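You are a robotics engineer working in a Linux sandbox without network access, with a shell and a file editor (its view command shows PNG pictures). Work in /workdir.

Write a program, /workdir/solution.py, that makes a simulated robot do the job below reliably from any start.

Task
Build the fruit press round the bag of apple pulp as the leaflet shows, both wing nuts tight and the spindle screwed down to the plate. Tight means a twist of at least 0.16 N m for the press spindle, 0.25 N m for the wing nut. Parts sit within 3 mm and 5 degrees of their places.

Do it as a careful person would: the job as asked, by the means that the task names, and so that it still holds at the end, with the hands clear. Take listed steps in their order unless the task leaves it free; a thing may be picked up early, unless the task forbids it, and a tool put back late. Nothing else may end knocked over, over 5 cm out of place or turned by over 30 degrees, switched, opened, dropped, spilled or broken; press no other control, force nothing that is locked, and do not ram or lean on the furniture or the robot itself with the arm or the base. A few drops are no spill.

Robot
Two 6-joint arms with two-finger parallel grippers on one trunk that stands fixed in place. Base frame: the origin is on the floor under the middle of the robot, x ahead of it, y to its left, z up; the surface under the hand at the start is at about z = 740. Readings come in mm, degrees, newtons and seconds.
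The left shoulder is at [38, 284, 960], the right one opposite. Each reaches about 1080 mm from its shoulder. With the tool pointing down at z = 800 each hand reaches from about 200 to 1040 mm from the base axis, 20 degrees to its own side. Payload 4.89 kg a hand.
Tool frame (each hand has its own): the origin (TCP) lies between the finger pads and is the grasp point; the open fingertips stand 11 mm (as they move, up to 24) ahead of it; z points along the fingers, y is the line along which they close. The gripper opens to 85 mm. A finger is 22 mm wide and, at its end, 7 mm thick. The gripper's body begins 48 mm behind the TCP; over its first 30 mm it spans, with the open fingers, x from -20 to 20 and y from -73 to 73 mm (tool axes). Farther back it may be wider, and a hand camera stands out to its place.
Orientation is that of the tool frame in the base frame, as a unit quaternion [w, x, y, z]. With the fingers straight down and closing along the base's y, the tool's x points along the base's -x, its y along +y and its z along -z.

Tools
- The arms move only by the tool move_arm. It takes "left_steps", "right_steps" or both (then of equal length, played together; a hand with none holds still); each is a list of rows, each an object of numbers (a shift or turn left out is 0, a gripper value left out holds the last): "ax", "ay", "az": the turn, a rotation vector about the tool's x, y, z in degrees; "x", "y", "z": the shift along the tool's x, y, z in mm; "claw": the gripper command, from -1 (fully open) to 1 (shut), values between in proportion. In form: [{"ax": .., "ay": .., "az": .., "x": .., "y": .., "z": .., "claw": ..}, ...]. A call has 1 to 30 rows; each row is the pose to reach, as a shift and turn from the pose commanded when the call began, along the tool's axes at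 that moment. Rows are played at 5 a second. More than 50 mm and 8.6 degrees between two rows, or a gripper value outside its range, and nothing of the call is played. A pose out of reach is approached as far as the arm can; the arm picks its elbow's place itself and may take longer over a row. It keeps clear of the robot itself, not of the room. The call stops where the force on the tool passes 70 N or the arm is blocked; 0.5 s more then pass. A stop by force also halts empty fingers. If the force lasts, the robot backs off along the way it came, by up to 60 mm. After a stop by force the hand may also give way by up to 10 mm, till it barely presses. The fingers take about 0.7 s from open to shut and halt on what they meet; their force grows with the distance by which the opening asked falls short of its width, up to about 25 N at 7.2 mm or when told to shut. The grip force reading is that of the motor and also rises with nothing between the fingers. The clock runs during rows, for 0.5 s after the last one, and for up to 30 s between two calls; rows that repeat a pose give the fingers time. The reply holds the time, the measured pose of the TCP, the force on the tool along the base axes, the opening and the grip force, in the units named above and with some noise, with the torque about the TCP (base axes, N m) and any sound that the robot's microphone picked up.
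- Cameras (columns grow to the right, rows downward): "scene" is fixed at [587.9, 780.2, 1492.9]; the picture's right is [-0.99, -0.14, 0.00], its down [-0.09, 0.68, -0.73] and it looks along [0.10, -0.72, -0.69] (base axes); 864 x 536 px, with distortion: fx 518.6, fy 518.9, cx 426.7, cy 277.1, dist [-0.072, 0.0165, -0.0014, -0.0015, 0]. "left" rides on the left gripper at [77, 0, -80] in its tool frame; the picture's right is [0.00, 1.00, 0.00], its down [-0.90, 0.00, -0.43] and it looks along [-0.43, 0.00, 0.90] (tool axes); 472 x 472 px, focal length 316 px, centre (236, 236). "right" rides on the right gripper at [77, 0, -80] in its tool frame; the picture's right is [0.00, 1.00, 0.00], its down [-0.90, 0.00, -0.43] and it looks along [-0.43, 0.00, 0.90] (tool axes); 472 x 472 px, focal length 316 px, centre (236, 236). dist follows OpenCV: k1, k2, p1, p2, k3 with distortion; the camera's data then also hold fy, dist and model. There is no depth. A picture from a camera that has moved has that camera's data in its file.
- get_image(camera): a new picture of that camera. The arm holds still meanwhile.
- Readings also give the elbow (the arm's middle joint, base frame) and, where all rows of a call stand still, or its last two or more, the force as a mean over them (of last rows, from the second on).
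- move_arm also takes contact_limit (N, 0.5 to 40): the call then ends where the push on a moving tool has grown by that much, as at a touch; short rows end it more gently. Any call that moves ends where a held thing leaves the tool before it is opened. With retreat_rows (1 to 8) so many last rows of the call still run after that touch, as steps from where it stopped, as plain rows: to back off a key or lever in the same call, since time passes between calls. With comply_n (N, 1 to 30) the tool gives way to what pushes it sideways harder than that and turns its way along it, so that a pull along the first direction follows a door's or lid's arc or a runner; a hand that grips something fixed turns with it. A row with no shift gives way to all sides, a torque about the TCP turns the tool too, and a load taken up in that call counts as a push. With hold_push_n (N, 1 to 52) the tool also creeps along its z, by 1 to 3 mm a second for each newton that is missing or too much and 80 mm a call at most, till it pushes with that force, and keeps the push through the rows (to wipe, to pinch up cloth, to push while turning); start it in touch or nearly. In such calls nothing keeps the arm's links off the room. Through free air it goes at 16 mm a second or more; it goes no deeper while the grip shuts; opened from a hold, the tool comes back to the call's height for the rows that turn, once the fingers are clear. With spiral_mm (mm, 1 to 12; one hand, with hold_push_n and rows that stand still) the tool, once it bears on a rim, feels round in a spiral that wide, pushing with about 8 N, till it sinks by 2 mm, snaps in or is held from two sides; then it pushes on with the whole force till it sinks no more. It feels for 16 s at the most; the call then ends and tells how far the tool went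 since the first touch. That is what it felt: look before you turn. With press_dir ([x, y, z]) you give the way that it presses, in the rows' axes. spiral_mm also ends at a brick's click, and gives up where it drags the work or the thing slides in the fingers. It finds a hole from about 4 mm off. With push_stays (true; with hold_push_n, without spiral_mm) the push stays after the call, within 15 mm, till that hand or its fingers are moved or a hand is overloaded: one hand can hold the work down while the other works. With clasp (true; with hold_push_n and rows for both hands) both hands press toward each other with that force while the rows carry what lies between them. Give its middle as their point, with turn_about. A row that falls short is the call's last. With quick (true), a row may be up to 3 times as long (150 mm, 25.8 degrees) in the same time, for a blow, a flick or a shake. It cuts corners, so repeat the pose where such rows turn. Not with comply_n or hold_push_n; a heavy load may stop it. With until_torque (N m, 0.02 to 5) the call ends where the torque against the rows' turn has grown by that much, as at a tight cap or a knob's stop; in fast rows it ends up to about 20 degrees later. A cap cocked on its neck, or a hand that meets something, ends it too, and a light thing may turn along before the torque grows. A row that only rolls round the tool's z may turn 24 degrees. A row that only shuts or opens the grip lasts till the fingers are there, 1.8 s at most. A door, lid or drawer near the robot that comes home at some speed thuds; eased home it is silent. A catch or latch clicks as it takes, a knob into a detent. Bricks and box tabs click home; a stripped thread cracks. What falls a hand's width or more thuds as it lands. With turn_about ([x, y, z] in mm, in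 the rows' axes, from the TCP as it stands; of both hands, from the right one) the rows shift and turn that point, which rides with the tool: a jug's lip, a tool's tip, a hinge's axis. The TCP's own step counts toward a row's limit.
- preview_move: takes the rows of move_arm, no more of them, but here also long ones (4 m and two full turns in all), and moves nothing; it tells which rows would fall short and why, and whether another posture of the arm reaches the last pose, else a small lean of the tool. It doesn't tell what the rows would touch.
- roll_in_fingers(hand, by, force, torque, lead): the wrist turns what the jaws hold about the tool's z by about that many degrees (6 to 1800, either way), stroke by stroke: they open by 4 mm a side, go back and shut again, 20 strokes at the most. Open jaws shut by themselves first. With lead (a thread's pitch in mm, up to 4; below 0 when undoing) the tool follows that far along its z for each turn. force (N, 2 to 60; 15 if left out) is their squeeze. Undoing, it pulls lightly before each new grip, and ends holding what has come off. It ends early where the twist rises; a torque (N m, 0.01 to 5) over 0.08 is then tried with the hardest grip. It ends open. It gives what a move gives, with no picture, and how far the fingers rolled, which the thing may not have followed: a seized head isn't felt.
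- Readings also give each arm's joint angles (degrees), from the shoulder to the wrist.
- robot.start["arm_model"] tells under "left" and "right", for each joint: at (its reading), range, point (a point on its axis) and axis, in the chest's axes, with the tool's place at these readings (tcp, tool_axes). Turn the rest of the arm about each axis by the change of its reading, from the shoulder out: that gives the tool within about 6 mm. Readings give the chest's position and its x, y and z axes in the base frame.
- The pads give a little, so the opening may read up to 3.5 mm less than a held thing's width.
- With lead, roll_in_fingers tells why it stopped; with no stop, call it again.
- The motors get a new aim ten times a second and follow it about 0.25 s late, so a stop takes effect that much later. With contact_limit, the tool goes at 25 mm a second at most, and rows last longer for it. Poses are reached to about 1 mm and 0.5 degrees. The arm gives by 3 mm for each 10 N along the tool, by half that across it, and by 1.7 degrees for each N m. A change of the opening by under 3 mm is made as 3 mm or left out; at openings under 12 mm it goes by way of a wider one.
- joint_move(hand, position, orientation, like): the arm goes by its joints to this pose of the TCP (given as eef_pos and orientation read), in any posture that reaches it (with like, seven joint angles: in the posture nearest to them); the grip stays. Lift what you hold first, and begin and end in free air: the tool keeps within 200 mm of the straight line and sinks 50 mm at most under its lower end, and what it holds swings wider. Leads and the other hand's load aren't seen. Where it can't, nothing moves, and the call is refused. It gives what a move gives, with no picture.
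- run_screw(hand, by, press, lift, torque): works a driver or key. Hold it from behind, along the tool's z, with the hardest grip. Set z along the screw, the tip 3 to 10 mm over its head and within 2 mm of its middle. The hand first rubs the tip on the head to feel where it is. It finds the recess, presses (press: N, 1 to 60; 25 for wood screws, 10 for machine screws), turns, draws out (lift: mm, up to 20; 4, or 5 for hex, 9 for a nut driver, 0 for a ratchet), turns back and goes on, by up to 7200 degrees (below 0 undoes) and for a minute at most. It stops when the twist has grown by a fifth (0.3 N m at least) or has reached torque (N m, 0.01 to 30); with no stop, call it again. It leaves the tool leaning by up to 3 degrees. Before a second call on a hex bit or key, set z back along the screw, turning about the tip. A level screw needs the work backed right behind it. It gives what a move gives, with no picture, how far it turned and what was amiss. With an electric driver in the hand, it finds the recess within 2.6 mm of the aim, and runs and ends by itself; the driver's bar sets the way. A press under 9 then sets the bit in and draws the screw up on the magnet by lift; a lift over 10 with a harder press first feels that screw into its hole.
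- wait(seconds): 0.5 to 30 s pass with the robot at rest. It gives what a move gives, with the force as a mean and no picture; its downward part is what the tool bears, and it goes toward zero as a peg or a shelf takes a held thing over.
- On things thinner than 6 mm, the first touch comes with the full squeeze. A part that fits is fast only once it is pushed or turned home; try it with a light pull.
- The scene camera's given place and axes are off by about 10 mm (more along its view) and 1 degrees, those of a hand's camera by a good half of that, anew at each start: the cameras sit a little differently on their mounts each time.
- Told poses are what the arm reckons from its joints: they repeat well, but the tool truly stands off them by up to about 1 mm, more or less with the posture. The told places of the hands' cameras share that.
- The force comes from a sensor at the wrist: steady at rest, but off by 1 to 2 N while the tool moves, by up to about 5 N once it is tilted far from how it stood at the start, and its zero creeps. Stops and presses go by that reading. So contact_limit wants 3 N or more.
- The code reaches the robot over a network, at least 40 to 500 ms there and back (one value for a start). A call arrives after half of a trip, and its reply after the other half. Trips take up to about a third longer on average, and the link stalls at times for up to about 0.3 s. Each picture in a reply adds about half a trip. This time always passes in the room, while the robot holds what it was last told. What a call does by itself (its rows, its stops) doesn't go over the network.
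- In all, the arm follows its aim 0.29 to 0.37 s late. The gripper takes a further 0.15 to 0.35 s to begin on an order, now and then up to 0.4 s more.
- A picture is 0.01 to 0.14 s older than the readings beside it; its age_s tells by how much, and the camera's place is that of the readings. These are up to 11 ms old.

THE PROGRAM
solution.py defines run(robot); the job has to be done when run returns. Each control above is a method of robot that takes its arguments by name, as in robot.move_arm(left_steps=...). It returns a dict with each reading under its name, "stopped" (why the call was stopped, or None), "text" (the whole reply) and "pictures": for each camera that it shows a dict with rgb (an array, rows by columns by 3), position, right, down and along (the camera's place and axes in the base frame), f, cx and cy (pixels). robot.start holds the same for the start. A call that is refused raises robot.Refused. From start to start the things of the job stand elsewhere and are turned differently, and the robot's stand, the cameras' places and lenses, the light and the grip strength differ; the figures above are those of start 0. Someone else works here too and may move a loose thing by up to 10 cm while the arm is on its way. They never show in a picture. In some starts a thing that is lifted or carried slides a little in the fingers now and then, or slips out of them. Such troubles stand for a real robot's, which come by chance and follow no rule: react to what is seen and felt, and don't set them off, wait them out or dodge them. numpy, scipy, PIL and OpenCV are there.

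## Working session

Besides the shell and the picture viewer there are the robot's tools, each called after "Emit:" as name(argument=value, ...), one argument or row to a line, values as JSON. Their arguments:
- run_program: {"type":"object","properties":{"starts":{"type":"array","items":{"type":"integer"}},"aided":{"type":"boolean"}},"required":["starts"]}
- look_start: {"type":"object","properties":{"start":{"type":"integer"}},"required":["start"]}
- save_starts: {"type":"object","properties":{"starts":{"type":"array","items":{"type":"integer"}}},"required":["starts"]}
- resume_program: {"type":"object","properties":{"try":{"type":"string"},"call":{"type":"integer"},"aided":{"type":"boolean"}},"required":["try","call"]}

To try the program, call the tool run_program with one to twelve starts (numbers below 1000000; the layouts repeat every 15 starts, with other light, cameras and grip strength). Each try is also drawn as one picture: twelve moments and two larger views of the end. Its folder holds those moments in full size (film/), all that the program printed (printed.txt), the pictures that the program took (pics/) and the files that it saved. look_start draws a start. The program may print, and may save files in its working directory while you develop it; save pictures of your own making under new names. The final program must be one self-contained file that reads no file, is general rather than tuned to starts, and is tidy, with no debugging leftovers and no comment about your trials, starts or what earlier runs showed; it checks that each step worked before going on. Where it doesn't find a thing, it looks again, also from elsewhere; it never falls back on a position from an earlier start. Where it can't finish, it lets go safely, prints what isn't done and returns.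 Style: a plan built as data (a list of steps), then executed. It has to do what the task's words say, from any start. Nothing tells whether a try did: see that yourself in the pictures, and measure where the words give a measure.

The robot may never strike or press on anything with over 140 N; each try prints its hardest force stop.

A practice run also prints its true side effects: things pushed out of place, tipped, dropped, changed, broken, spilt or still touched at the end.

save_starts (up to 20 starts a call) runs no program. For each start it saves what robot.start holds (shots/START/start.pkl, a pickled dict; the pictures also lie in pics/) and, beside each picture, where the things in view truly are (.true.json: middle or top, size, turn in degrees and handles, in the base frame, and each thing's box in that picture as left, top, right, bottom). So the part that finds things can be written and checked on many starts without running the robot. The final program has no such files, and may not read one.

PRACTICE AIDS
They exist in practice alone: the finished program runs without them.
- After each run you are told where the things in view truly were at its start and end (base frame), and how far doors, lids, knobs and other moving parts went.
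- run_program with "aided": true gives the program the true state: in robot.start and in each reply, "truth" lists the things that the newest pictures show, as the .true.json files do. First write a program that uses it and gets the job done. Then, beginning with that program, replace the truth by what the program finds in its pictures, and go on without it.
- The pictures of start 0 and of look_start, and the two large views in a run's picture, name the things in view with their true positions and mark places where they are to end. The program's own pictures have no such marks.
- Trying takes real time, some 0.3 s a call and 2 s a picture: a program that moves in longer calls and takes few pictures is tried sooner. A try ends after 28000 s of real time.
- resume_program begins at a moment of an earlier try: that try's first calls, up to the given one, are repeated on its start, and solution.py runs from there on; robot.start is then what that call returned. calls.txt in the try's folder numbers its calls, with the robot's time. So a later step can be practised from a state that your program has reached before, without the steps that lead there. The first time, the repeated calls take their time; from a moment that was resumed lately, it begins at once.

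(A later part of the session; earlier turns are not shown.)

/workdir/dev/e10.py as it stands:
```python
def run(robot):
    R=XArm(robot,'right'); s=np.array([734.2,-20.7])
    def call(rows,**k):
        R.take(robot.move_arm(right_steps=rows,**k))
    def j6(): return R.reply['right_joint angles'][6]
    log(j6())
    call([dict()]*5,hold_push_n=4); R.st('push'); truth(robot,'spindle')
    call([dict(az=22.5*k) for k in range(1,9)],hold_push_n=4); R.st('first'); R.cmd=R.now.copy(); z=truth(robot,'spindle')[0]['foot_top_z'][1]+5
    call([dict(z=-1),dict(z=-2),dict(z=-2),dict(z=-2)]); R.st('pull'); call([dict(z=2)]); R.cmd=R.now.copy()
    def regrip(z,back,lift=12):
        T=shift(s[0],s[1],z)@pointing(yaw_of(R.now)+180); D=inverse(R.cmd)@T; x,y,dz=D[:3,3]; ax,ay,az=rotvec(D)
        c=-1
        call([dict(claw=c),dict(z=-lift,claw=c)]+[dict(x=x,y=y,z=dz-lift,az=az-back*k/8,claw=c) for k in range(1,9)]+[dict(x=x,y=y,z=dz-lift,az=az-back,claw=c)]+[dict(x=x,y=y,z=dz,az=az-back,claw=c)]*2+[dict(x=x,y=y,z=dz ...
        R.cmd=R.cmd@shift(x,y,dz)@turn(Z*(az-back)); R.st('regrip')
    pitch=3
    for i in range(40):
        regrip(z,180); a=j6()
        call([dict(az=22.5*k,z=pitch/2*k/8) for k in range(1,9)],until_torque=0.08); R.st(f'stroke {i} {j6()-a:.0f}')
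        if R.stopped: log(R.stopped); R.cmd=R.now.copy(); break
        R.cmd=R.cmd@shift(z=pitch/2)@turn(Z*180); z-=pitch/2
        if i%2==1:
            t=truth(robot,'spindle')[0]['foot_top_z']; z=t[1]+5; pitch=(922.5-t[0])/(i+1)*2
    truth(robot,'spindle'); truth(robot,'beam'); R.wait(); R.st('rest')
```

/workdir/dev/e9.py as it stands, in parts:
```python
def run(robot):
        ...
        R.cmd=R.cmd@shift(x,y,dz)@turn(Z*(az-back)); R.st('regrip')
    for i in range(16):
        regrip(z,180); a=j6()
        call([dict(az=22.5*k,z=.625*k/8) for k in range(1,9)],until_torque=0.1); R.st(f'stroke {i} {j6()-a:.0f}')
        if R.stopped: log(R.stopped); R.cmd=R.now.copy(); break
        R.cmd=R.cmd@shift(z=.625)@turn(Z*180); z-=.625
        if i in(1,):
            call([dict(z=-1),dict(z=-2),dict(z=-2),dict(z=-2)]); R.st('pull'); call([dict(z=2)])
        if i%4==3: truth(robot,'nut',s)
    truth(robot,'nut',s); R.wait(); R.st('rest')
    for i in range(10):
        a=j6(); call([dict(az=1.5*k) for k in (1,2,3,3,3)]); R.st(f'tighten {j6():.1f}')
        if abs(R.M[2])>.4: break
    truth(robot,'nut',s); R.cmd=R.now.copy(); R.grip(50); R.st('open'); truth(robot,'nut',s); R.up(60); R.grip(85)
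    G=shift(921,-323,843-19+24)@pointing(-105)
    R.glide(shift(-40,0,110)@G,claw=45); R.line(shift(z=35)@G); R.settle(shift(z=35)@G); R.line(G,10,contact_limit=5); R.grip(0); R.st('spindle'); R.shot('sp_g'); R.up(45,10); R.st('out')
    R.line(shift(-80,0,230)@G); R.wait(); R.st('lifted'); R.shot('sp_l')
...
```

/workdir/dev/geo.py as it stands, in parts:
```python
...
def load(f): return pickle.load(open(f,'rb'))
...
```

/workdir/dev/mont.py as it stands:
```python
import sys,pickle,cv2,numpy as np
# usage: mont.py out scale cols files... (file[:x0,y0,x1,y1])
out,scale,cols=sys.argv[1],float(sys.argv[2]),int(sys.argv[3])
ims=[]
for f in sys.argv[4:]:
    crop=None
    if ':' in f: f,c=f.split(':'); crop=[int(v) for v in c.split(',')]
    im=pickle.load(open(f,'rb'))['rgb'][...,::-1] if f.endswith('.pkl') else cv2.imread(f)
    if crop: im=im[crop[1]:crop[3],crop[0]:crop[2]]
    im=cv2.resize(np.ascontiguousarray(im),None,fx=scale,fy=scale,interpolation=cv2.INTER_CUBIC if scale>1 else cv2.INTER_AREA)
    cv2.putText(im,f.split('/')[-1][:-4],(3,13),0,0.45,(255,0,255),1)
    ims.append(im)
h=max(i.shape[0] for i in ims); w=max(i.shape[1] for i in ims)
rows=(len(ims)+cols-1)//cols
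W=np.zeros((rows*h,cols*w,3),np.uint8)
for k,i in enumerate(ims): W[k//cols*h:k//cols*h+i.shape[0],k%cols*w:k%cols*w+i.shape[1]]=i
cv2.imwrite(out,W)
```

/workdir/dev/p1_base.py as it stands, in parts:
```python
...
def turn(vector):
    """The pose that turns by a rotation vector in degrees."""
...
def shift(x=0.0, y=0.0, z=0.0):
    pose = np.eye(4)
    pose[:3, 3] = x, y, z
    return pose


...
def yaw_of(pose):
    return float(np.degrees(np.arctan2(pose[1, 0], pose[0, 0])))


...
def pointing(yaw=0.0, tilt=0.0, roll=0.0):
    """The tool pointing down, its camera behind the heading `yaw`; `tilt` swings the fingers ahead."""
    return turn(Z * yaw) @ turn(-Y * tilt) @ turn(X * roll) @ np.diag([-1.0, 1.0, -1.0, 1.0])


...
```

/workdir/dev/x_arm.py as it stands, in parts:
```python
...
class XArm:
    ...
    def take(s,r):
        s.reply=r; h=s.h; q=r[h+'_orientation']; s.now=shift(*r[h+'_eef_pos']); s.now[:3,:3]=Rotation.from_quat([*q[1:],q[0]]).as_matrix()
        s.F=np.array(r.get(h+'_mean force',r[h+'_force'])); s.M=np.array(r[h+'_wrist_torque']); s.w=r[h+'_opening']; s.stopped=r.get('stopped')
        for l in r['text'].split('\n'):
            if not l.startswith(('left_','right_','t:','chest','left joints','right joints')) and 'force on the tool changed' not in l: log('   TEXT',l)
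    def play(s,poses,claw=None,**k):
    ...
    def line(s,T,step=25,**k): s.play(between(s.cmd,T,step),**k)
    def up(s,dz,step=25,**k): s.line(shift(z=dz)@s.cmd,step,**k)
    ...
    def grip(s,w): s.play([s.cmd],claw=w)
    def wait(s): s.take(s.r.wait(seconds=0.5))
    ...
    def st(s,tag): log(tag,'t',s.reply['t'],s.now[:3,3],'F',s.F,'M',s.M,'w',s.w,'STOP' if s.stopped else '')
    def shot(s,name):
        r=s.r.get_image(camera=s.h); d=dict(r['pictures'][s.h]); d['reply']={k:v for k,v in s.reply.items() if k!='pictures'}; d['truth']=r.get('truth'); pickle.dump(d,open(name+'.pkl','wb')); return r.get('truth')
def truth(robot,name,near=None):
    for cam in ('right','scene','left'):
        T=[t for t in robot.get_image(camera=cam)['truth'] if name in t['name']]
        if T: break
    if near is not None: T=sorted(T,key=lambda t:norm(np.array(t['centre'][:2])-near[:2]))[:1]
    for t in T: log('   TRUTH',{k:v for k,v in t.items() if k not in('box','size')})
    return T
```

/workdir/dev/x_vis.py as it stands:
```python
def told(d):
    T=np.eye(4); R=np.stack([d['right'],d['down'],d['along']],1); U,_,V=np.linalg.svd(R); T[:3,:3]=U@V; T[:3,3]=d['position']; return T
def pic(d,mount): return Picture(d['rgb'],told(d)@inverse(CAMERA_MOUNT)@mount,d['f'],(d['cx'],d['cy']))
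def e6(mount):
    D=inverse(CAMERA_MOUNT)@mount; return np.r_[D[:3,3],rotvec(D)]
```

Emit:
resume_program(
  try="runs/013_start15",
  call=139,
  aided=true,
)

```text
start 15: the program crashed; ended at 348 s after 12 calls; force stops 0; side effects: fp spindle is still touched; picture: runs/015_start15/film.png
truly, at the start (base frame, mm): press pan middle [783.0, 2.0, 834.0], turned -178.0 degrees; stave middle [831.0, 481.0, 786.0], turned 10.0 degrees; stave middle [647.0, 142.0, 786.0], turned -74.0 degrees; stave middle [641.0, 382.0, 786.0], turned 175.0 degrees; stave middle [751.0, 185.0, 786.0], turned -105.0 degrees; stave middle [635.0, 237.0, 786.0], turned 90.0 degrees; stave middle [709.0, 173.0, 786.0], turned 84.0 degrees; stave middle [694.0, 128.0, 786.0], turned 7.0 degrees; stave middle [915.0, 207.0, 786.0], turned 39.0 degrees; muslin pulp bag middle [807.0, -190.0, 778.0], turned 6.0 degrees; steel hoop middle [879.0, 360.0, 748.0], turned -180.0 degrees; pressing plate middle [1007.0, -170.0, 762.0], turned -87.0 degrees; cross beam middle [673.0, -303.0, 751.0], turned 106.0 degrees; wing nut middle [920.0, -219.0, 750.0], turned -73.0 degrees; wing nut middle [942.0, -5.0, 750.0], turned 121.0 degrees; press spindle middle [921.0, -323.0, 794.0], turned -105.0 degrees
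truly, at the end (base frame, mm): press pan middle [734.0, -10.0, 834.0], turned -178.0 degrees; stave middle [831.0, 481.0, 786.0], turned 10.0 degrees; stave middle [647.0, 142.0, 786.0], turned -74.0 degrees; stave middle [641.0, 382.0, 786.0], turned 175.0 degrees; stave middle [751.0, 185.0, 786.0], turned -105.0 degrees; stave middle [635.0, 237.0, 786.0], turned 90.0 degrees; stave middle [709.0, 173.0, 786.0], turned 84.0 degrees; stave middle [694.0, 128.0, 786.0], turned 7.0 degrees; stave middle [915.0, 207.0, 786.0], turned 39.0 degrees; muslin pulp bag middle [734.0, -20.0, 823.0], turned 2.0 degrees; steel hoop middle [879.0, 360.0, 748.0], turned -180.0 degrees; pressing plate middle [734.0, -20.0, 878.0], turned -47.0 degrees; cross beam middle [734.0, -20.0, 916.0], turned -179.0 degrees; wing nut middle [634.0, -23.0, 931.0], turned 134.0 degrees; wing nut middle [942.0, -5.0, 750.0], turned 121.0 degrees; press spindle middle [734.0, -20.0, 966.0], turned -105.0 degrees
Traceback (most recent call last):
  File "solution.py", line 429, in run
    regrip(z,180); a=j6()
    ~~~~~~^^^^^^^
  File "solution.py", line 425, in regrip
    call([dict(claw=c),dict(z=-lift,claw=c)]+[dict(x=x,y=y,z=dz-lift,az=az-back*k/8,claw=c) for k in range(1,9)]+[dict(x=x,y=y,z=dz-lift,az=az-back,claw=c)]+[dict(x=x,y=y,z=dz,az=az-back,claw=c)]*2+[dict(x=x,y=y,z=dz,az=az-back,claw=1)])
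    ~~~~^^^^^^^^^^^^^^^^^^^^^^^^^^^^^^^^^^^^^^^^^^^^^^^^^^^^^^^^^^^^^^^^^^^^^^^^^^^^^^^^^^^^^^^^^^^^^^^^^^^^^^^^^^^^^^^^^^^^^^^^^^^^^^^^^^^^^^^^^^^^^^^^^^^^^^^^^^^^^^^^^^^^^^^^^^^^^^^^^^^^^^^^^^^^^^^^^^^^^^^^^^^^^^^^^^^^^^^^^^^^^^^^^^^^^
  File "solution.py", line 416, in call
    R.take(robot.move_arm(right_steps=rows,**k))
           ~~~~~~~~~~~~~~^^^^^^^^^^^^^^^^^^^^^^
Refused: row 3 steps farther than a row can; nothing moved
```

```bash
cd /workdir; d=$(ls -d runs/*_start15 | tail -1); echo $d; grep -v regrip $d/log.txt | cut -c1-170; grep regrip $d/log.txt | head -4; tail -3 $d/calls.txt
```

```text
runs/015_start15
-54.6
push t 321.3 [733.6, -20.9, 1027.4] F [-5.41, -1.32, 2.72] M [0.0, 0.01, 0.02] w 19.9 
   TRUTH {'name': 'press spindle', 'centre': [734.0, -20.0, 974.0], 'yaw': 75.0, 'tilt': 0, 'foot_top_z': [925.0, 1022.0]}
first t 324.8 [733.9, -19.9, 1025.0] F [-2.8, 0.9, 1.8] M [0.06, -0.06, 0.05] w 19.9 
   TRUTH {'name': 'press spindle', 'centre': [734.0, -20.0, 971.0], 'yaw': -105.0, 'tilt': 0, 'foot_top_z': [923.0, 1020.0]}
pull t 327.2 [733.9, -19.9, 1025.0] F [-2.96, 0.85, -2.04] M [0.15, -0.11, 0.05] w 19.9 
stroke 0 180 t 337.5 [733.8, -19.5, 1021.2] F [-3.8, 1.5, 0.7] M [0.34, 0.03, 0.05] w 19.9 
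stroke 1 180 t 346.6 [734.0, -19.8, 1020.0] F [-3.5, 2.6, 0.4] M [0.04, -0.09, 0.07] w 19.9 
   TRUTH {'name': 'press spindle', 'centre': [734.0, -20.0, 966.0], 'yaw': -105.0, 'tilt': 0, 'foot_top_z': [918.0, 1015.0]}
regrip t 334.8 [733.6, -21.3, 1023.6] F [-2.04, -0.28, 0.72] M [0.11, 0.13, 0.03] w 19.9 
regrip t 343.6 [733.7, -20.9, 1022.5] F [-1.39, -0.13, 1.01] M [0.08, 0.09, 0.02] w 19.9 
148 343.6 s move_arm
149 346.6 s move_arm
150 347.0 s get_image
```

```bash
cd /workdir; python3 - <<'EOF'
s=open('dev/e10.py').read()
s=s.replace("dict(z=-lift,claw=c)]+","dict(x=x,y=y,z=dz-lift,claw=c)]+").replace("pitch=3\n","pitch=4\n").replace("; pitch=(922.5-t[0])/(i+1)*2","")
s=s.replace("if i%2==1:","if i%4==3:")
s+="""    for i in range(14):
        a=j6(); call([dict(az=2*k) for k in (1,2,3,3,3)]); R.st(f'tighten {j6():.1f}')
        if i%3==2: truth(robot,'spindle')
    R.cmd=R.now.copy(); R.grip(85); R.up(40); truth(robot,'spindle'); truth(robot,'beam'); truth(robot,'plate'); truth(robot,'bag')
"""
open('dev/e10.py','w').write(s)
EOF
cat dev/p1_base.py dev/p2_edges.py dev/x_vis.py dev/x_arm.py dev/e10.py > solution.py
```

```text
(no output)
```

Emit:
resume_program(
  try="runs/013_start15",
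  call=139,
  aided=true,
)

```text
start 15: the program ran to its end; ended at 456 s after 53 calls; force stops 0; side effects: none; picture: runs/016_start15/film.png
truly, at the start (base frame, mm): press pan middle [783.0, 2.0, 834.0], turned -178.0 degrees; stave middle [831.0, 481.0, 786.0], turned 10.0 degrees; stave middle [647.0, 142.0, 786.0], turned -74.0 degrees; stave middle [641.0, 382.0, 786.0], turned 175.0 degrees; stave middle [751.0, 185.0, 786.0], turned -105.0 degrees; stave middle [635.0, 237.0, 786.0], turned 90.0 degrees; stave middle [709.0, 173.0, 786.0], turned 84.0 degrees; stave middle [694.0, 128.0, 786.0], turned 7.0 degrees; stave middle [915.0, 207.0, 786.0], turned 39.0 degrees; muslin pulp bag middle [807.0, -190.0, 778.0], turned 6.0 degrees; steel hoop middle [879.0, 360.0, 748.0], turned -180.0 degrees; pressing plate middle [1007.0, -170.0, 762.0], turned -87.0 degrees; cross beam middle [673.0, -303.0, 751.0], turned 106.0 degrees; wing nut middle [920.0, -219.0, 750.0], turned -73.0 degrees; wing nut middle [942.0, -5.0, 750.0], turned 121.0 degrees; press spindle middle [921.0, -323.0, 794.0], turned -105.0 degrees
truly, at the end (base frame, mm): press pan middle [740.0, -15.0, 834.0], turned 165.0 degrees; stave middle [831.0, 481.0, 786.0], turned 10.0 degrees; stave middle [647.0, 142.0, 786.0], turned -74.0 degrees; stave middle [641.0, 382.0, 786.0], turned 175.0 degrees; stave middle [751.0, 185.0, 786.0], turned -105.0 degrees; stave middle [635.0, 237.0, 786.0], turned 90.0 degrees; stave middle [709.0, 173.0, 786.0], turned 84.0 degrees; stave middle [694.0, 128.0, 786.0], turned 7.0 degrees; stave middle [915.0, 207.0, 786.0], turned 39.0 degrees; muslin pulp bag middle [737.0, -25.0, 823.0], turned -14.0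 degrees; steel hoop middle [879.0, 360.0, 748.0], turned -180.0 degrees; pressing plate middle [738.0, -24.0, 878.0], turned -64.0 degrees; cross beam middle [737.0, -25.0, 916.0], turned 165.0 degrees; wing nut middle [641.0, 1.0, 931.0], turned 117.0 degrees; wing nut middle [942.0, -5.0, 750.0], turned 121.0 degrees; press spindle middle [737.0, -25.0, 949.0], turned 58.0 degrees
```

```bash
cd /workdir; d=$(ls -d runs/*_start15 | tail -1); echo $d; grep -v regrip $d/log.txt | cut -c1-170|tail -n +6; tail -1 $d/calls.txt
```

```text
runs/016_start15
pull t 327.3 [733.9, -19.9, 1025.0] F [-2.77, 1.45, -2.21] M [0.03, -0.06, 0.05] w 19.9 
stroke 0 180 t 338.3 [733.9, -19.9, 1021.6] F [-4.8, 2.3, 0.6] M [0.05, -0.1, 0.06] w 19.9 
stroke 1 180 t 347.1 [734.0, -19.9, 1019.4] F [-3.6, 2.7, 0.6] M [0.04, -0.12, 0.06] w 19.9 
stroke 2 180 t 356.9 [734.1, -19.8, 1017.5] F [-3.4, 2.6, 0.4] M [0.06, -0.13, 0.08] w 19.9 
stroke 3 180 t 365.6 [733.9, -19.7, 1015.2] F [-3.2, 2.7, 0.2] M [0.19, 0.08, 0.06] w 19.9 
   TRUTH {'name': 'press spindle', 'centre': [734.0, -20.0, 961.0], 'yaw': -104.0, 'tilt': 0, 'foot_top_z': [913.0, 1010.0]}
stroke 4 180 t 376.3 [734.1, -20.1, 1011.2] F [-3.9, 2.0, 0.3] M [0.1, -0.02, 0.05] w 19.9 
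stroke 5 180 t 385.7 [734.0, -19.7, 1009.5] F [-4.2, 1.9, 0.7] M [0.07, -0.05, 0.07] w 19.9 
stroke 6 180 t 394.7 [734.0, -19.5, 1007.5] F [-3.1, 2.4, 0.5] M [0.26, 0.12, 0.06] w 19.9 
stroke 7 180 t 403.9 [734.0, -20.1, 1005.2] F [-2.5, 3.1, 0.6] M [0.01, 0.03, 0.06] w 19.9 
   TRUTH {'name': 'press spindle', 'centre': [734.0, -20.0, 951.0], 'yaw': -103.0, 'tilt': 0, 'foot_top_z': [903.0, 1000.0]}
   TEXT stopped in row 8 (right hand): the torque grew by the amount asked; the commanded pose is now the measured one
stroke 8 168 t 414.8 [733.8, -20.8, 1002.1] F [-0.8, -3.5, 0.8] M [0.03, -0.16, -0.08] w 19.5 STOP
stopped in row 8 (right hand): the torque grew by the amount asked; the commanded pose is now the measured one
   TRUTH {'name': 'press spindle', 'centre': [734.0, -20.0, 949.0], 'yaw': 97.0, 'tilt': 0, 'foot_top_z': [900.0, 997.0]}
   TRUTH {'name': 'cross beam', 'centre': [734.0, -20.0, 916.0], 'yaw': -179.0, 'tilt': 0, 'foot_top_z': [905.0, 927.0]}
rest t 417.6 [733.8, -20.7, 1002.1] F [-1.38, -3.65, 0.75] M [0.02, -0.15, -0.07] w 19.5 
tighten 117.8 t 419.6 [733.8, -20.7, 1002.0] F [-2.59, -3.53, 1.01] M [0.1, -0.04, 0.2] w 19.5 
tighten 123.5 t 421.6 [733.8, -20.6, 1001.9] F [-1.33, -2.94, 0.37] M [0.04, 0.19, 0.25] w 19.5 
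tighten 129.8 t 423.6 [733.8, -20.4, 1001.9] F [-1.01, -1.57, 0.49] M [0.02, 0.04, 0.25] w 19.9 
   TRUTH {'name': 'press spindle', 'centre': [734.0, -20.0, 949.0], 'yaw': 83.0, 'tilt': 0, 'foot_top_z': [900.0, 997.0]}
tighten 135.7 t 426.2 [733.8, -20.3, 1001.8] F [0.18, -0.69, 0.45] M [0.15, -0.04, 0.32] w 19.9 
tighten 141.5 t 428.2 [733.8, -20.3, 1001.8] F [-0.29, -0.89, 0.78] M [0.11, -0.07, 0.35] w 19.9 
tighten 146.3 t 430.2 [733.9, -20.4, 1001.7] F [-1.59, -2.1, 0.41] M [0.03, 0.0, 1.09] w 21.2 
   TRUTH {'name': 'press spindle', 'centre': [734.0, -20.0, 949.0], 'yaw': 74.0, 'tilt': 0, 'foot_top_z': [900.0, 997.0]}
tighten 152.1 t 432.9 [733.9, -20.0, 1001.7] F [0.11, -0.05, 0.44] M [0.04, -0.09, 1.29] w 24.4 
tighten 157.4 t 434.9 [734.0, -19.8, 1001.5] F [0.07, -0.37, 0.41] M [0.03, -0.08, 1.51] w 27.5 
tighten 163.7 t 437.8 [734.0, -19.5, 1001.3] F [-1.01, 0.07, 1.16] M [-0.05, -0.13, 1.42] w 31.3 
   TRUTH {'name': 'press spindle', 'centre': [734.0, -20.0, 949.0], 'yaw': 73.0, 'tilt': 0, 'foot_top_z': [900.0, 997.0]}
tighten 169.8 t 441.3 [734.1, -19.9, 1001.5] F [-0.91, -1.43, -0.02] M [0.07, -0.13, 1.29] w 30.9 
tighten 173.5 t 443.4 [734.8, -19.8, 1001.5] F [-0.67, 4.09, -0.07] M [-0.06, -0.1, 1.21] w 30.9 
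   TEXT right hand out of reach, approached as far as the arm can: row 2 (row 2: joint 6 at its end (1 is at the shoulder); short by 2.0 mm and 4.0 degrees)
tighten 173.5 t 444.9 [735.7, -22.0, 1001.8] F [1.8, 4.8, -0.1] M [0.05, -0.09, 1.07] w 30.0 
   TRUTH {'name': 'press spindle', 'centre': [735.0, -22.0, 949.0], 'yaw': 61.0, 'tilt': 0, 'foot_top_z': [900.0, 997.0]}
   TEXT right hand out of reach, approached as far as the arm can: row 2 (row 2: joint 6 at its end (1 is at the shoulder); short by 2.0 mm and 4.0 degrees)
tighten 173.7 t 447.0 [736.3, -23.0, 1002.0] F [0.3, 5.0, -0.2] M [0.14, -0.08, 0.97] w 29.2 
   TEXT right hand out of reach, approached as far as the arm can: row 2 (row 2: joint 6 at its end (1 is at the shoulder); short by 2.0 mm and 4.0 degrees)
tighten 173.9 t 448.4 [737.1, -25.3, 1002.5] F [1.8, 4.7, -1.2] M [0.09, -0.18, 0.92] w 28.3 
   TRUTH {'name': 'press spindle', 'centre': [737.0, -25.0, 949.0], 'yaw': 58.0, 'tilt': 0, 'foot_top_z': [900.0, 997.0]}
   TRUTH {'name': 'cross beam', 'centre': [737.0, -25.0, 916.0], 'yaw': 165.0, 'tilt': 0, 'foot_top_z': [905.0, 927.0]}
   TRUTH {'name': 'pressing plate', 'centre': [738.0, -24.0, 878.0], 'yaw': -64.0, 'tilt': 0, 'foot_top_z': [856.0, 899.0]}
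   TRUTH {'name': 'muslin pulp bag', 'centre': [737.0, -25.0, 823.0], 'yaw': -14.0, 'tilt': 0, 'foot_top_z': [790.0, 856.0]}
192 455.4 s get_image
```

```bash
cd /workdir
cat > dev/e11.py <<'EOF'
def run(robot):
    R=XArm(robot,'right'); spindle=R.now[2,3]>1000; name='spindle' if spindle else 'nut'; s=R.now[:2,3].copy(); T0=R.now.copy()
    def call(rows,**k):
        R.take(robot.move_arm(right_steps=rows,**k))
    def j6(): return R.reply['right_joint angles'][6]
    R.grip(60); R.st('open'); R.up(40); R.take(robot.wait(seconds=3)); R.shot('free'); truth(robot,name,s)
    R.line(shift(1.2,-1.0,0)@T0,10); R.grip(0); R.st('shut off-centre'); truth(robot,name,s)
    call([dict(z=-1),dict(z=-2),dict(z=-2),dict(z=-2)]); R.st('pull'); truth(robot,name,s); call([dict(z=2)])
    for i in range(4):
        call([dict(az=22.5*k,z=(2.5 if spindle else .625)*k/8) for k in range(1,3)]+[dict(az=45,z=(2.5 if spindle else .625)/4)]*2); R.st('turn 45'); 
        call([dict(z=-1),dict(z=-2),dict(z=-2),dict(z=-2)]); R.st('pull'); truth(robot,name,s); call([dict(z=2)])
    R.cmd=R.now.copy(); R.grip(85); R.up(40)
    if spindle: return
    yaw=yaw_of(R.now)+180+90; z=956.-1
    T=shift(s[0],s[1],z)@pointing(yaw); R.play([R.cmd@turn(-Z*22.5*k) for k in (1,2,3,4)]); R.grip(56); R.line(T,10); R.grip(0); R.st('wing grip'); R.shot('wing')
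    for i in range(14):
        a=j6(); call([dict(az=22.5*k,z=.625*k/8) for k in range(1,9)],until_torque=0.1); R.st(f'stroke {i} {j6()-a:.0f}')
        if R.stopped: break
        c=1-2*56/85; call([dict(claw=c)]+[dict(az=-22.5*k,claw=c) for k in range(1,9)]+[dict(az=-180,claw=c),dict(az=-180,claw=1)])
    truth(robot,name,s)
    for i in range(12):
        call([dict(az=k) for k in (1,2,3,3,3)]); R.st(f'tighten {j6():.1f}')
        if i%3==2: truth(robot,name,s)
        if R.M[2]>1: break
    R.cmd=R.now.copy(); R.grip(85); R.up(40); truth(robot,name,s)
EOF
cat dev/p1_base.py dev/p2_edges.py dev/x_vis.py dev/x_arm.py dev/e11.py > solution.py
cat > dev/lay.py <<'EOF'
import json,glob,numpy as np
def layout(s):
    T={}
    for f in glob.glob(f'/workdir/shots/{s}/pics/*.true.json'):
        d=json.load(open(f)); d=d if isinstance(d,list) else d.get('things',d)
        for t in d: T[(t['name'],tuple(t['centre']))]=t
    return list(T.values())
if __name__=='__main__':
    for s in range(15):
        L=layout(s); o=[]
        for t in sorted(L,key=lambda t:t['name']):
            c=t['centre']; n=t['name'].split()[-1]; dl=np.hypot(c[0]-60,c[1]-420); dr=np.hypot(c[0]-60,c[1]+420)
            if n=='stave' and c[2]>780 and min(dl,dr)<890: continue
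            o.append(f"{n}({c[0]:.0f},{c[1]:.0f}{',z%d'%c[2] if n=='stave' else ''}|{t['yaw']:.0f}|{'L' if dl<dr else 'R'}{min(dl,dr):.0f})")
        print(s,len(L),' '.join(o))
EOF
python3 dev/lay.py
```

```text
0 16 beam(673,-303|106|R624) bag(807,-190|6|R782) pan(783,2|-178|L835) spindle(921,-323|-105|R866) plate(1007,-170|-87|R979) hoop(879,360|-180|L821) nut(920,-219|-73|R883) nut(942,-5|121|R975)
1 16 beam(648,-142|77|R650) bag(781,-185|-9|R758) pan(849,59|-60|L868) spindle(985,-351|-79|R928) plate(958,-160|-80|R935) stave(831,251,z745|-100|L789) stave(948,280,z786|140|L899) hoop(977,418|-39|L917) nut(732,-391|5|R673) nut(914,-293|81|R863)
2 16 beam(763,-336|-145|R708) bag(815,-96|-2|R822) pan(866,133|-27|L856) spindle(1048,-154|-91|R1023) plate(944,-83|-89|R946) stave(810,460,z750|-114|L751) stave(970,307,z786|146|L917) stave(883,457,z745|-116|L824) hoop(993,510|171|L937) nut(648,-143|-123|R650) nut(681,-65|28|R715)
3 16 beam(819,-382|-96|R760) bag(808,-137|-12|R800) pan(776,102|-64|L783) spindle(1009,-288|-105|R958) plate(1018,-172|10|R990) stave(951,121,z786|90|L940) hoop(944,454|-16|L885) nut(752,-296|-96|R703) nut(645,-253|112|R608)
4 16 beam(736,-400|-73|R676) bag(822,-162|9|R804) pan(901,65|92|L913) spindle(869,-374|-80|R810) plate(973,-224|25|R934) stave(653,244,z745|-59|L619) hoop(936,464|88|L877) nut(768,83|76|L784) nut(686,-14|-107|R746)
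5 16 beam(678,-299|-88|R630) bag(819,-182|0|R795) pan(815,38|-87|L846) spindle(992,-284|-91|R942) plate(961,-178|97|R933) stave(992,37,z786|81|L1008) hoop(947,253|92|L903) nut(808,-294|-121|R759) nut(667,25|67|L724)
6 16 beam(657,-340|-87|R602) bag(780,-265|-1|R736) pan(700,-23|-77|R753) spindle(901,-304|-94|R849) plate(976,34|18|L994) stave(867,22,z786|-114|L900) stave(1014,196,z786|100|L980) hoop(1010,314|116|L956) nut(1057,-370|-6|R998) nut(782,-376|10|R723)
7 16 beam(679,-328|-94|R626) bag(827,-189|9|R801) pan(910,67|106|L920) spindle(869,-341|-74|R813) plate(1026,-265|150|R978) hoop(964,319|-2|L910) nut(748,-67|-115|R773) nut(952,-145|-46|R933)
8 16 beam(660,-379|-81|R601) bag(787,-318|3|R734) pan(839,-27|91|R873) spindle(912,-427|-104|R852) plate(942,-226|-51|R903) stave(922,190,z786|108|L892) hoop(942,294|83|L891) nut(770,-477|-106|R712) nut(1043,-425|171|R983)
9 16 beam(751,-250|-42|R712) bag(768,25|19|L811) pan(877,238|-178|L837) spindle(951,-103|-74|R946) plate(916,20|-90|L945) stave(764,270,z745|-115|L720) stave(671,330,z745|-31|L618) hoop(926,439|-172|L866) nut(644,-35|23|R699) nut(881,-193|-91|R852)
10 16 beam(788,-172|-90|R769) bag(909,-72|10|R918) pan(918,164|109|L895) spindle(871,-267|-116|R825) plate(716,62|-83|L747) stave(892,445,z745|99|L832) hoop(940,540|140|L888) nut(983,-197|-114|R950) nut(717,-62|81|R748)
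11 16 beam(670,-200|-77|R648) bag(796,-120|5|R795) pan(799,128|80|L795) spindle(1030,-226|-103|R989) plate(975,-91|-114|R972) hoop(1066,403|101|L1006) nut(968,-348|94|R911) nut(894,-302|150|R842)
12 16 beam(645,-232|96|R614) bag(840,-79|0|R851) pan(907,105|-3|L904) spindle(901,-211|-64|R867) plate(764,-235|108|R728) hoop(973,533|-22|L920) nut(1030,-166|-153|R1003) nut(739,-91|-107|R755)
13 16 beam(666,-379|-91|R607) bag(777,-249|6|R737) pan(815,-24|-89|R853) spindle(892,-387|-81|R833) plate(918,-262|5|R872) stave(919,125,z786|-102|L908) hoop(884,279|180|L836) nut(799,-363|-33|R741) nut(759,-435|161|R699)
14 16 beam(678,-189|-101|R660) bag(805,-85|0|R817) pan(890,124|-83|L881) spindle(918,-212|-91|R883) plate(1030,-158|-62|R1005) hoop(937,393|99|L877) nut(804,-220|178|R770) nut(837,-275|53|R790)
```

Emit:
resume_program(
  try="runs/013_start15",
  call=139,
  aided=true,
)

```text
start 15: the program ran to its end; ended at 363 s after 29 calls; force stops 0; side effects: none; picture: runs/017_start15/film.png
truly, at the start (base frame, mm): press pan middle [783.0, 2.0, 834.0], turned -178.0 degrees; stave middle [831.0, 481.0, 786.0], turned 10.0 degrees; stave middle [647.0, 142.0, 786.0], turned -74.0 degrees; stave middle [641.0, 382.0, 786.0], turned 175.0 degrees; stave middle [751.0, 185.0, 786.0], turned -105.0 degrees; stave middle [635.0, 237.0, 786.0], turned 90.0 degrees; stave middle [709.0, 173.0, 786.0], turned 84.0 degrees; stave middle [694.0, 128.0, 786.0], turned 7.0 degrees; stave middle [915.0, 207.0, 786.0], turned 39.0 degrees; muslin pulp bag middle [807.0, -190.0, 778.0], turned 6.0 degrees; steel hoop middle [879.0, 360.0, 748.0], turned -180.0 degrees; pressing plate middle [1007.0, -170.0, 762.0], turned -87.0 degrees; cross beam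 middle [673.0, -303.0, 751.0], turned 106.0 degrees; wing nut middle [920.0, -219.0, 750.0], turned -73.0 degrees; wing nut middle [942.0, -5.0, 750.0], turned 121.0 degrees; press spindle middle [921.0, -323.0, 794.0], turned -105.0 degrees
truly, at the end (base frame, mm): press pan middle [734.0, -10.0, 834.0], turned -178.0 degrees; stave middle [831.0, 481.0, 786.0], turned 10.0 degrees; stave middle [647.0, 142.0, 786.0], turned -74.0 degrees; stave middle [641.0, 382.0, 786.0], turned 175.0 degrees; stave middle [751.0, 185.0, 786.0], turned -105.0 degrees; stave middle [635.0, 237.0, 786.0], turned 90.0 degrees; stave middle [709.0, 173.0, 786.0], turned 84.0 degrees; stave middle [694.0, 128.0, 786.0], turned 7.0 degrees; stave middle [915.0, 207.0, 786.0], turned 39.0 degrees; muslin pulp bag middle [734.0, -20.0, 823.0], turned 2.0 degrees; steel hoop middle [879.0, 360.0, 748.0], turned -180.0 degrees; pressing plate middle [734.0, -20.0, 878.0], turned -47.0 degrees; cross beam middle [734.0, -20.0, 916.0], turned -179.0 degrees; wing nut middle [634.0, -23.0, 931.0], turned 134.0 degrees; wing nut middle [942.0, -5.0, 750.0], turned 121.0 degrees; press spindle middle [734.0, -20.0, 971.0], turned -105.0 degrees
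```

Emit:
resume_program(
  try="runs/011_start15",
  call=74,
  aided=true,
)

```text
start 15: the program ran to its end; ended at 329 s after 75 calls; force stops 0; side effects: none; picture: runs/018_start15/film.png
truly, at the start (base frame, mm): press pan middle [783.0, 2.0, 834.0], turned -178.0 degrees; stave middle [831.0, 481.0, 786.0], turned 10.0 degrees; stave middle [647.0, 142.0, 786.0], turned -74.0 degrees; stave middle [641.0, 382.0, 786.0], turned 175.0 degrees; stave middle [751.0, 185.0, 786.0], turned -105.0 degrees; stave middle [635.0, 237.0, 786.0], turned 90.0 degrees; stave middle [709.0, 173.0, 786.0], turned 84.0 degrees; stave middle [694.0, 128.0, 786.0], turned 7.0 degrees; stave middle [915.0, 207.0, 786.0], turned 39.0 degrees; muslin pulp bag middle [807.0, -190.0, 778.0], turned 6.0 degrees; steel hoop middle [879.0, 360.0, 748.0], turned -180.0 degrees; pressing plate middle [1007.0, -170.0, 762.0], turned -87.0 degrees; cross beam middle [673.0, -303.0, 751.0], turned 106.0 degrees; wing nut middle [920.0, -219.0, 750.0], turned -73.0 degrees; wing nut middle [942.0, -5.0, 750.0], turned 121.0 degrees; press spindle middle [921.0, -323.0, 794.0], turned -105.0 degrees
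truly, at the end (base frame, mm): press pan middle [728.0, -20.0, 834.0], turned -170.0 degrees; stave middle [831.0, 481.0, 786.0], turned 10.0 degrees; stave middle [647.0, 142.0, 786.0], turned -74.0 degrees; stave middle [641.0, 382.0, 786.0], turned 175.0 degrees; stave middle [751.0, 185.0, 786.0], turned -105.0 degrees; stave middle [635.0, 237.0, 786.0], turned 90.0 degrees; stave middle [709.0, 173.0, 786.0], turned 84.0 degrees; stave middle [694.0, 128.0, 786.0], turned 7.0 degrees; stave middle [915.0, 207.0, 786.0], turned 39.0 degrees; muslin pulp bag middle [729.0, -31.0, 823.0], turned 10.0 degrees; steel hoop middle [879.0, 360.0, 748.0], turned -180.0 degrees; pressing plate middle [730.0, -30.0, 878.0], turned -39.0 degrees; cross beam middle [729.0, -31.0, 916.0], turned -171.0 degrees; wing nut middle [631.0, -47.0, 931.0], turned 128.0 degrees; wing nut middle [942.0, -5.0, 750.0], turned 121.0 degrees; press spindle middle [921.0, -323.0, 794.0], turned -105.0 degrees
```

```bash
cd /workdir; for d in $(ls -d runs/*_start15 | tail -2); do echo $d; cut -c1-150 $d/log.txt | sed "s/'name': //; s/'foot_top_z'://"; done
```

```text
runs/017_start15
open t 321.7 [733.5, -21.0, 1027.4] F [-0.49, -0.28, 0.71] M [0.03, -0.06, 0.01] w 60.5 
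   TRUTH {'press spindle', 'centre': [734.0, -20.0, 974.0], 'yaw': 75.0, 'tilt': 0,  [925.0, 1022.0]}
shut off-centre t 332.6 [733.7, -21.1, 1027.6] F [-3.35, -0.76, 0.52] M [0.15, 0.11, 0.02] w 19.9 
   TRUTH {'press spindle', 'centre': [734.0, -20.0, 974.0], 'yaw': 75.0, 'tilt': 0,  [925.0, 1022.0]}
pull t 335.1 [733.7, -21.1, 1027.7] F [-6.14, -0.09, -3.43] M [0.13, 0.05, 0.02] w 19.9 
   TRUTH {'press spindle', 'centre': [734.0, -20.0, 974.0], 'yaw': 75.0, 'tilt': 0,  [925.0, 1022.0]}
turn 45 t 338.9 [733.5, -20.8, 1027.1] F [-8.57, 1.66, 0.98] M [0.17, 0.17, 0.06] w 19.9 
pull t 340.7 [733.6, -20.8, 1027.1] F [-8.12, 1.82, -3.0] M [0.16, 0.12, 0.06] w 19.9 
   TRUTH {'press spindle', 'centre': [734.0, -20.0, 973.0], 'yaw': 29.0, 'tilt': 0,  [924.0, 1022.0]}
turn 45 t 344.3 [733.4, -20.3, 1026.7] F [-8.24, 2.23, 2.35] M [0.17, 0.1, 0.06] w 19.9 
pull t 346.1 [733.6, -20.3, 1026.7] F [-8.21, 1.7, 1.07] M [0.18, 0.08, 0.06] w 19.9 
   TRUTH {'press spindle', 'centre': [734.0, -20.0, 972.0], 'yaw': -16.0, 'tilt': 0,  [924.0, 1021.0]}
turn 45 t 349.9 [733.8, -19.9, 1025.9] F [-8.46, 1.82, 2.1] M [0.18, 0.07, 0.05] w 19.9 
pull t 351.8 [734.0, -19.9, 1025.9] F [-7.84, 2.23, 0.42] M [0.19, 0.0, 0.05] w 19.9 
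   TRUTH {'press spindle', 'centre': [734.0, -20.0, 972.0], 'yaw': -60.0, 'tilt': 0,  [923.0, 1020.0]}
turn 45 t 355.4 [734.0, -20.0, 1025.2] F [-6.11, 3.4, 0.71] M [0.26, -0.03, 0.06] w 19.9 
pull t 357.2 [734.1, -20.0, 1025.2] F [-6.47, 3.5, 0.44] M [0.22, -0.06, 0.05] w 19.9 
   TRUTH {'press spindle', 'centre': [734.0, -20.0, 971.0], 'yaw': -105.0, 'tilt': 0,  [923.0, 1020.0]}
runs/018_start15
open t 157.1 [634.2, -23.3, 956.0] F [-0.02, 0.21, 0.4] M [0.01, -0.01, 0.01] w 60.1 
   TRUTH {'wing nut', 'centre': [634.0, -23.0, 938.0], 'yaw': 119.0, 'tilt': 0,  [928.0, 948.0]}
shut off-centre t 167.7 [635.1, -25.0, 955.8] F [-0.74, -0.14, 1.22] M [0.06, -0.12, 0.02] w 16.4 
   TRUTH {'wing nut', 'centre': [634.0, -23.0, 938.0], 'yaw': 119.0, 'tilt': 0,  [928.0, 948.0]}
pull t 170.2 [635.2, -24.7, 958.0] F [-0.2, -0.02, -0.57] M [0.04, 0.04, 0.01] w 16.4 
   TRUTH {'wing nut', 'centre': [634.0, -23.0, 940.0], 'yaw': 119.0, 'tilt': 0,  [930.0, 950.0]}
turn 45 t 173.9 [633.9, -25.0, 955.7] F [-3.91, -2.58, 0.91] M [0.07, 0.02, 0.06] w 16.4 
pull t 175.8 [634.0, -25.0, 955.7] F [-3.53, -0.98, -2.76] M [0.09, 0.04, 0.05] w 16.4 
   TRUTH {'wing nut', 'centre': [634.0, -23.0, 938.0], 'yaw': 74.0, 'tilt': 0,  [928.0, 948.0]}
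turn 45 t 179.4 [632.8, -24.5, 955.5] F [-5.88, 0.22, 0.69] M [-0.06, 0.08, 0.05] w 16.4 
pull t 181.2 [632.8, -24.6, 955.5] F [-5.55, 0.92, -3.42] M [0.03, 0.05, 0.05] w 16.4 
   TRUTH {'wing nut', 'centre': [634.0, -23.0, 938.0], 'yaw': 29.0, 'tilt': 0,  [928.0, 948.0]}
turn 45 t 184.9 [632.6, -23.0, 955.7] F [-6.83, 2.7, 1.03] M [0.22, 0.13, 0.06] w 16.4 
pull t 186.8 [632.6, -22.9, 955.7] F [-6.54, 1.58, -2.36] M [0.24, 0.22, 0.07] w 16.4 
   TRUTH {'wing nut', 'centre': [634.0, -23.0, 938.0], 'yaw': -16.0, 'tilt': 0,  [928.0, 948.0]}
turn 45 t 190.5 [633.5, -22.0, 955.6] F [-4.17, 6.03, 0.26] M [0.17, 0.0, 0.06] w 16.4 
pull t 192.3 [633.5, -22.1, 955.6] F [-3.15, 7.01, -3.45] M [0.19, -0.06, 0.06] w 16.4 
   TRUTH {'wing nut', 'centre': [634.0, -23.0, 938.0], 'yaw': -61.0, 'tilt': 0,  [928.0, 948.0]}
wing grip t 206.5 [634.1, -23.7, 955.6] F [-2.54, 4.02, 1.71] M [0.28, 0.08, -0.02] w 38.9 
stroke 0 180 t 211.2 [634.4, -23.6, 954.9] F [-2.7, 5.8, 2.3] M [0.24, 0.21, 0.06] w 38.9 
stroke 1 180 t 220.1 [634.1, -23.7, 954.4] F [-4.6, 3.9, 3.1] M [0.21, 0.19, 0.05] w 38.9 
stroke 2 180 t 228.4 [633.7, -24.0, 953.4] F [-6.2, 3.2, 1.5] M [0.32, 0.13, 0.05] w 38.9 
stroke 3 180 t 236.5 [634.4, -23.6, 952.6] F [-5.3, 3.6, 1.1] M [0.24, 0.11, 0.04] w 38.9 
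stroke 4 180 t 245.0 [634.0, -23.9, 952.8] F [-5.5, 3.6, 2.4] M [0.21, 0.17, 0.07] w 38.9 
stroke 5 180 t 253.9 [634.0, -24.1, 951.4] F [-5.8, 3.9, 1.4] M [0.15, 0.16, 0.05] w 38.9 
stroke 6 180 t 263.2 [633.7, -24.0, 951.1] F [-5.5, 3.5, 2.9] M [0.2, 0.22, 0.06] w 38.9 
stroke 7 180 t 272.1 [634.0, -24.1, 950.3] F [-6.2, 4.1, 2.1] M [0.17, -0.02, 0.05] w 38.9 
stroke 8 180 t 281.3 [633.7, -24.2, 950.2] F [-6.3, 4.2, 3.4] M [0.13, 0.05, 0.06] w 38.9 
stroke 9 180 t 288.9 [634.4, -24.0, 949.2] F [-5.7, 3.6, 0.3] M [0.23, 0.03, 0.06] w 38.9 
   TEXT stopped in row 8 (right hand): the torque grew by the amount asked; the commanded pose is now the measured one
stroke 10 170 t 297.5 [633.7, -24.2, 948.9] F [1.1, -0.3, -0.1] M [0.12, -0.11, -0.14] w 38.9 STOP
   TRUTH {'wing nut', 'centre': [634.0, -24.0, 931.0], 'yaw': 129.0, 'tilt': 0,  [921.0, 941.0]}
tighten 165.8 t 300.2 [633.7, -24.2, 948.9] F [0.75, -0.62, 0.4] M [0.1, 0.08, 0.21] w 38.9 
tighten 168.6 t 302.2 [633.7, -24.2, 948.9] F [0.11, -0.59, 0.22] M [0.09, -0.01, 0.24] w 38.9 
tighten 171.4 t 304.2 [633.6, -24.2, 948.9] F [0.28, 0.19, -0.41] M [-0.11, -0.04, 0.27] w 38.9 
   TRUTH {'wing nut', 'centre': [634.0, -24.0, 931.0], 'yaw': 121.0, 'tilt': 0,  [921.0, 941.0]}
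tighten 174.6 t 307.0 [633.7, -24.1, 948.9] F [0.43, -0.09, -0.35] M [-0.02, -0.01, 0.26] w 38.9 
   TEXT right hand out of reach, approached as far as the arm can: row 5 (row 5: joint 6 at its end (1 is at the shoulder); short by 3.0 mm and 2.0 de
tighten 175.2 t 309.0 [633.6, -24.4, 948.7] F [-2.85, 7.4, -0.01] M [-0.19, 0.01, 0.15] w 38.9 
   TEXT right hand out of reach, approached as far as the arm can: row 4 (row 4: joint 6 at its end (1 is at the shoulder); short by 3.0 mm and 3.0 de
tighten 175.1 t 310.9 [633.1, -28.0, 948.8] F [-11.5, 5.1, 0.7] M [0.13, 0.11, 0.24] w 38.9 
   TRUTH {'wing nut', 'centre': [633.0, -27.0, 931.0], 'yaw': 122.0, 'tilt': 0,  [921.0, 941.0]}
   TEXT right hand out of reach, approached as far as the arm can: row 4 (row 4: joint 6 at its end (1 is at the shoulder); short by 3.0 mm and 3.0 de
tighten 175.3 t 313.4 [633.4, -30.1, 949.2] F [-13.9, 6.9, 1.6] M [0.06, 0.21, 0.23] w 38.9 
   TEXT right hand out of reach, approached as far as the arm can: row 4 (row 4: joint 6 at its end (1 is at the shoulder); short by 3.0 mm and 3.0 de
tighten 174.9 t 315.1 [633.5, -33.2, 949.6] F [-16.9, 6.6, 4.9] M [0.03, 0.04, 0.23] w 38.9 
   TEXT right hand out of reach, approached as far as the arm can: row 4 (row 4: joint 6 at its end (1 is at the shoulder); short by 3.0 mm and 3.0 de
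tighten 175.1 t 317.0 [634.5, -36.2, 950.5] F [-18.2, 6.8, 5.4] M [0.05, 0.09, 0.16] w 38.9 
   TRUTH {'wing nut', 'centre': [634.0, -35.0, 933.0], 'yaw': 124.0, 'tilt': 1,  [922.0, 943.0]}
   TEXT right hand out of reach, approached as far as the arm can: row 4 (row 4: joint 6 at its end (1 is at the shoulder); short by 3.0 mm and 3.0 de
tighten 175.3 t 319.4 [635.9, -39.6, 950.9] F [-18.3, 6.8, 6.2] M [-0.04, 0.12, 0.1] w 38.9 
   TEXT right hand out of reach, approached as far as the arm can: row 4 (row 4: joint 6 at its end (1 is at the shoulder); short by 3.0 mm and 3.0 de
tighten 175.3 t 321.2 [636.3, -42.7, 951.5] F [-18.0, 6.0, 6.7] M [0.06, 0.25, 0.07] w 38.9 
   TEXT right hand out of reach, approached as far as the arm can: row 4 (row 4: joint 6 at its end (1 is at the shoulder); short by 3.0 mm and 3.0 de
tighten 175.6 t 323.0 [637.6, -46.1, 950.9] F [-18.1, 4.7, 6.6] M [0.13, 0.24, -0.01] w 38.4 
   TRUTH {'wing nut', 'centre': [634.0, -46.0, 934.0], 'yaw': 128.0, 'tilt': 1,  [924.0, 944.0]}
   TRUTH {'wing nut', 'centre': [631.0, -47.0, 931.0], 'yaw': 128.0, 'tilt': 0,  [921.0, 941.0]}
```

```bash
cd /workdir
ls runs/004_start0/*.pkl | xargs -n1 basename | tr '\n' ' '; python3 dev/mont.py /tmp/a.png 0.85 4 runs/009_start0/{bag_g,st_g0,st_i0}.pkl runs/011_start0/{staves,hoop_g,hoop_i,hoop_on,plate_g,plate_on}.pkl runs/013_start15/{sp_g,sp_i}.pkl runs/018_start15/free.pkl
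```

```text
bag0.pkl bag1.pkl beam0.pkl beam1.pkl hoop0.pkl hoop1.pkl leaf0.pkl leaf1.pkl leaf2.pkl nut0.pkl pan0.pkl pan1.pkl pan2.pkl plate0.pkl sp0.pkl sp1.pkl 
```

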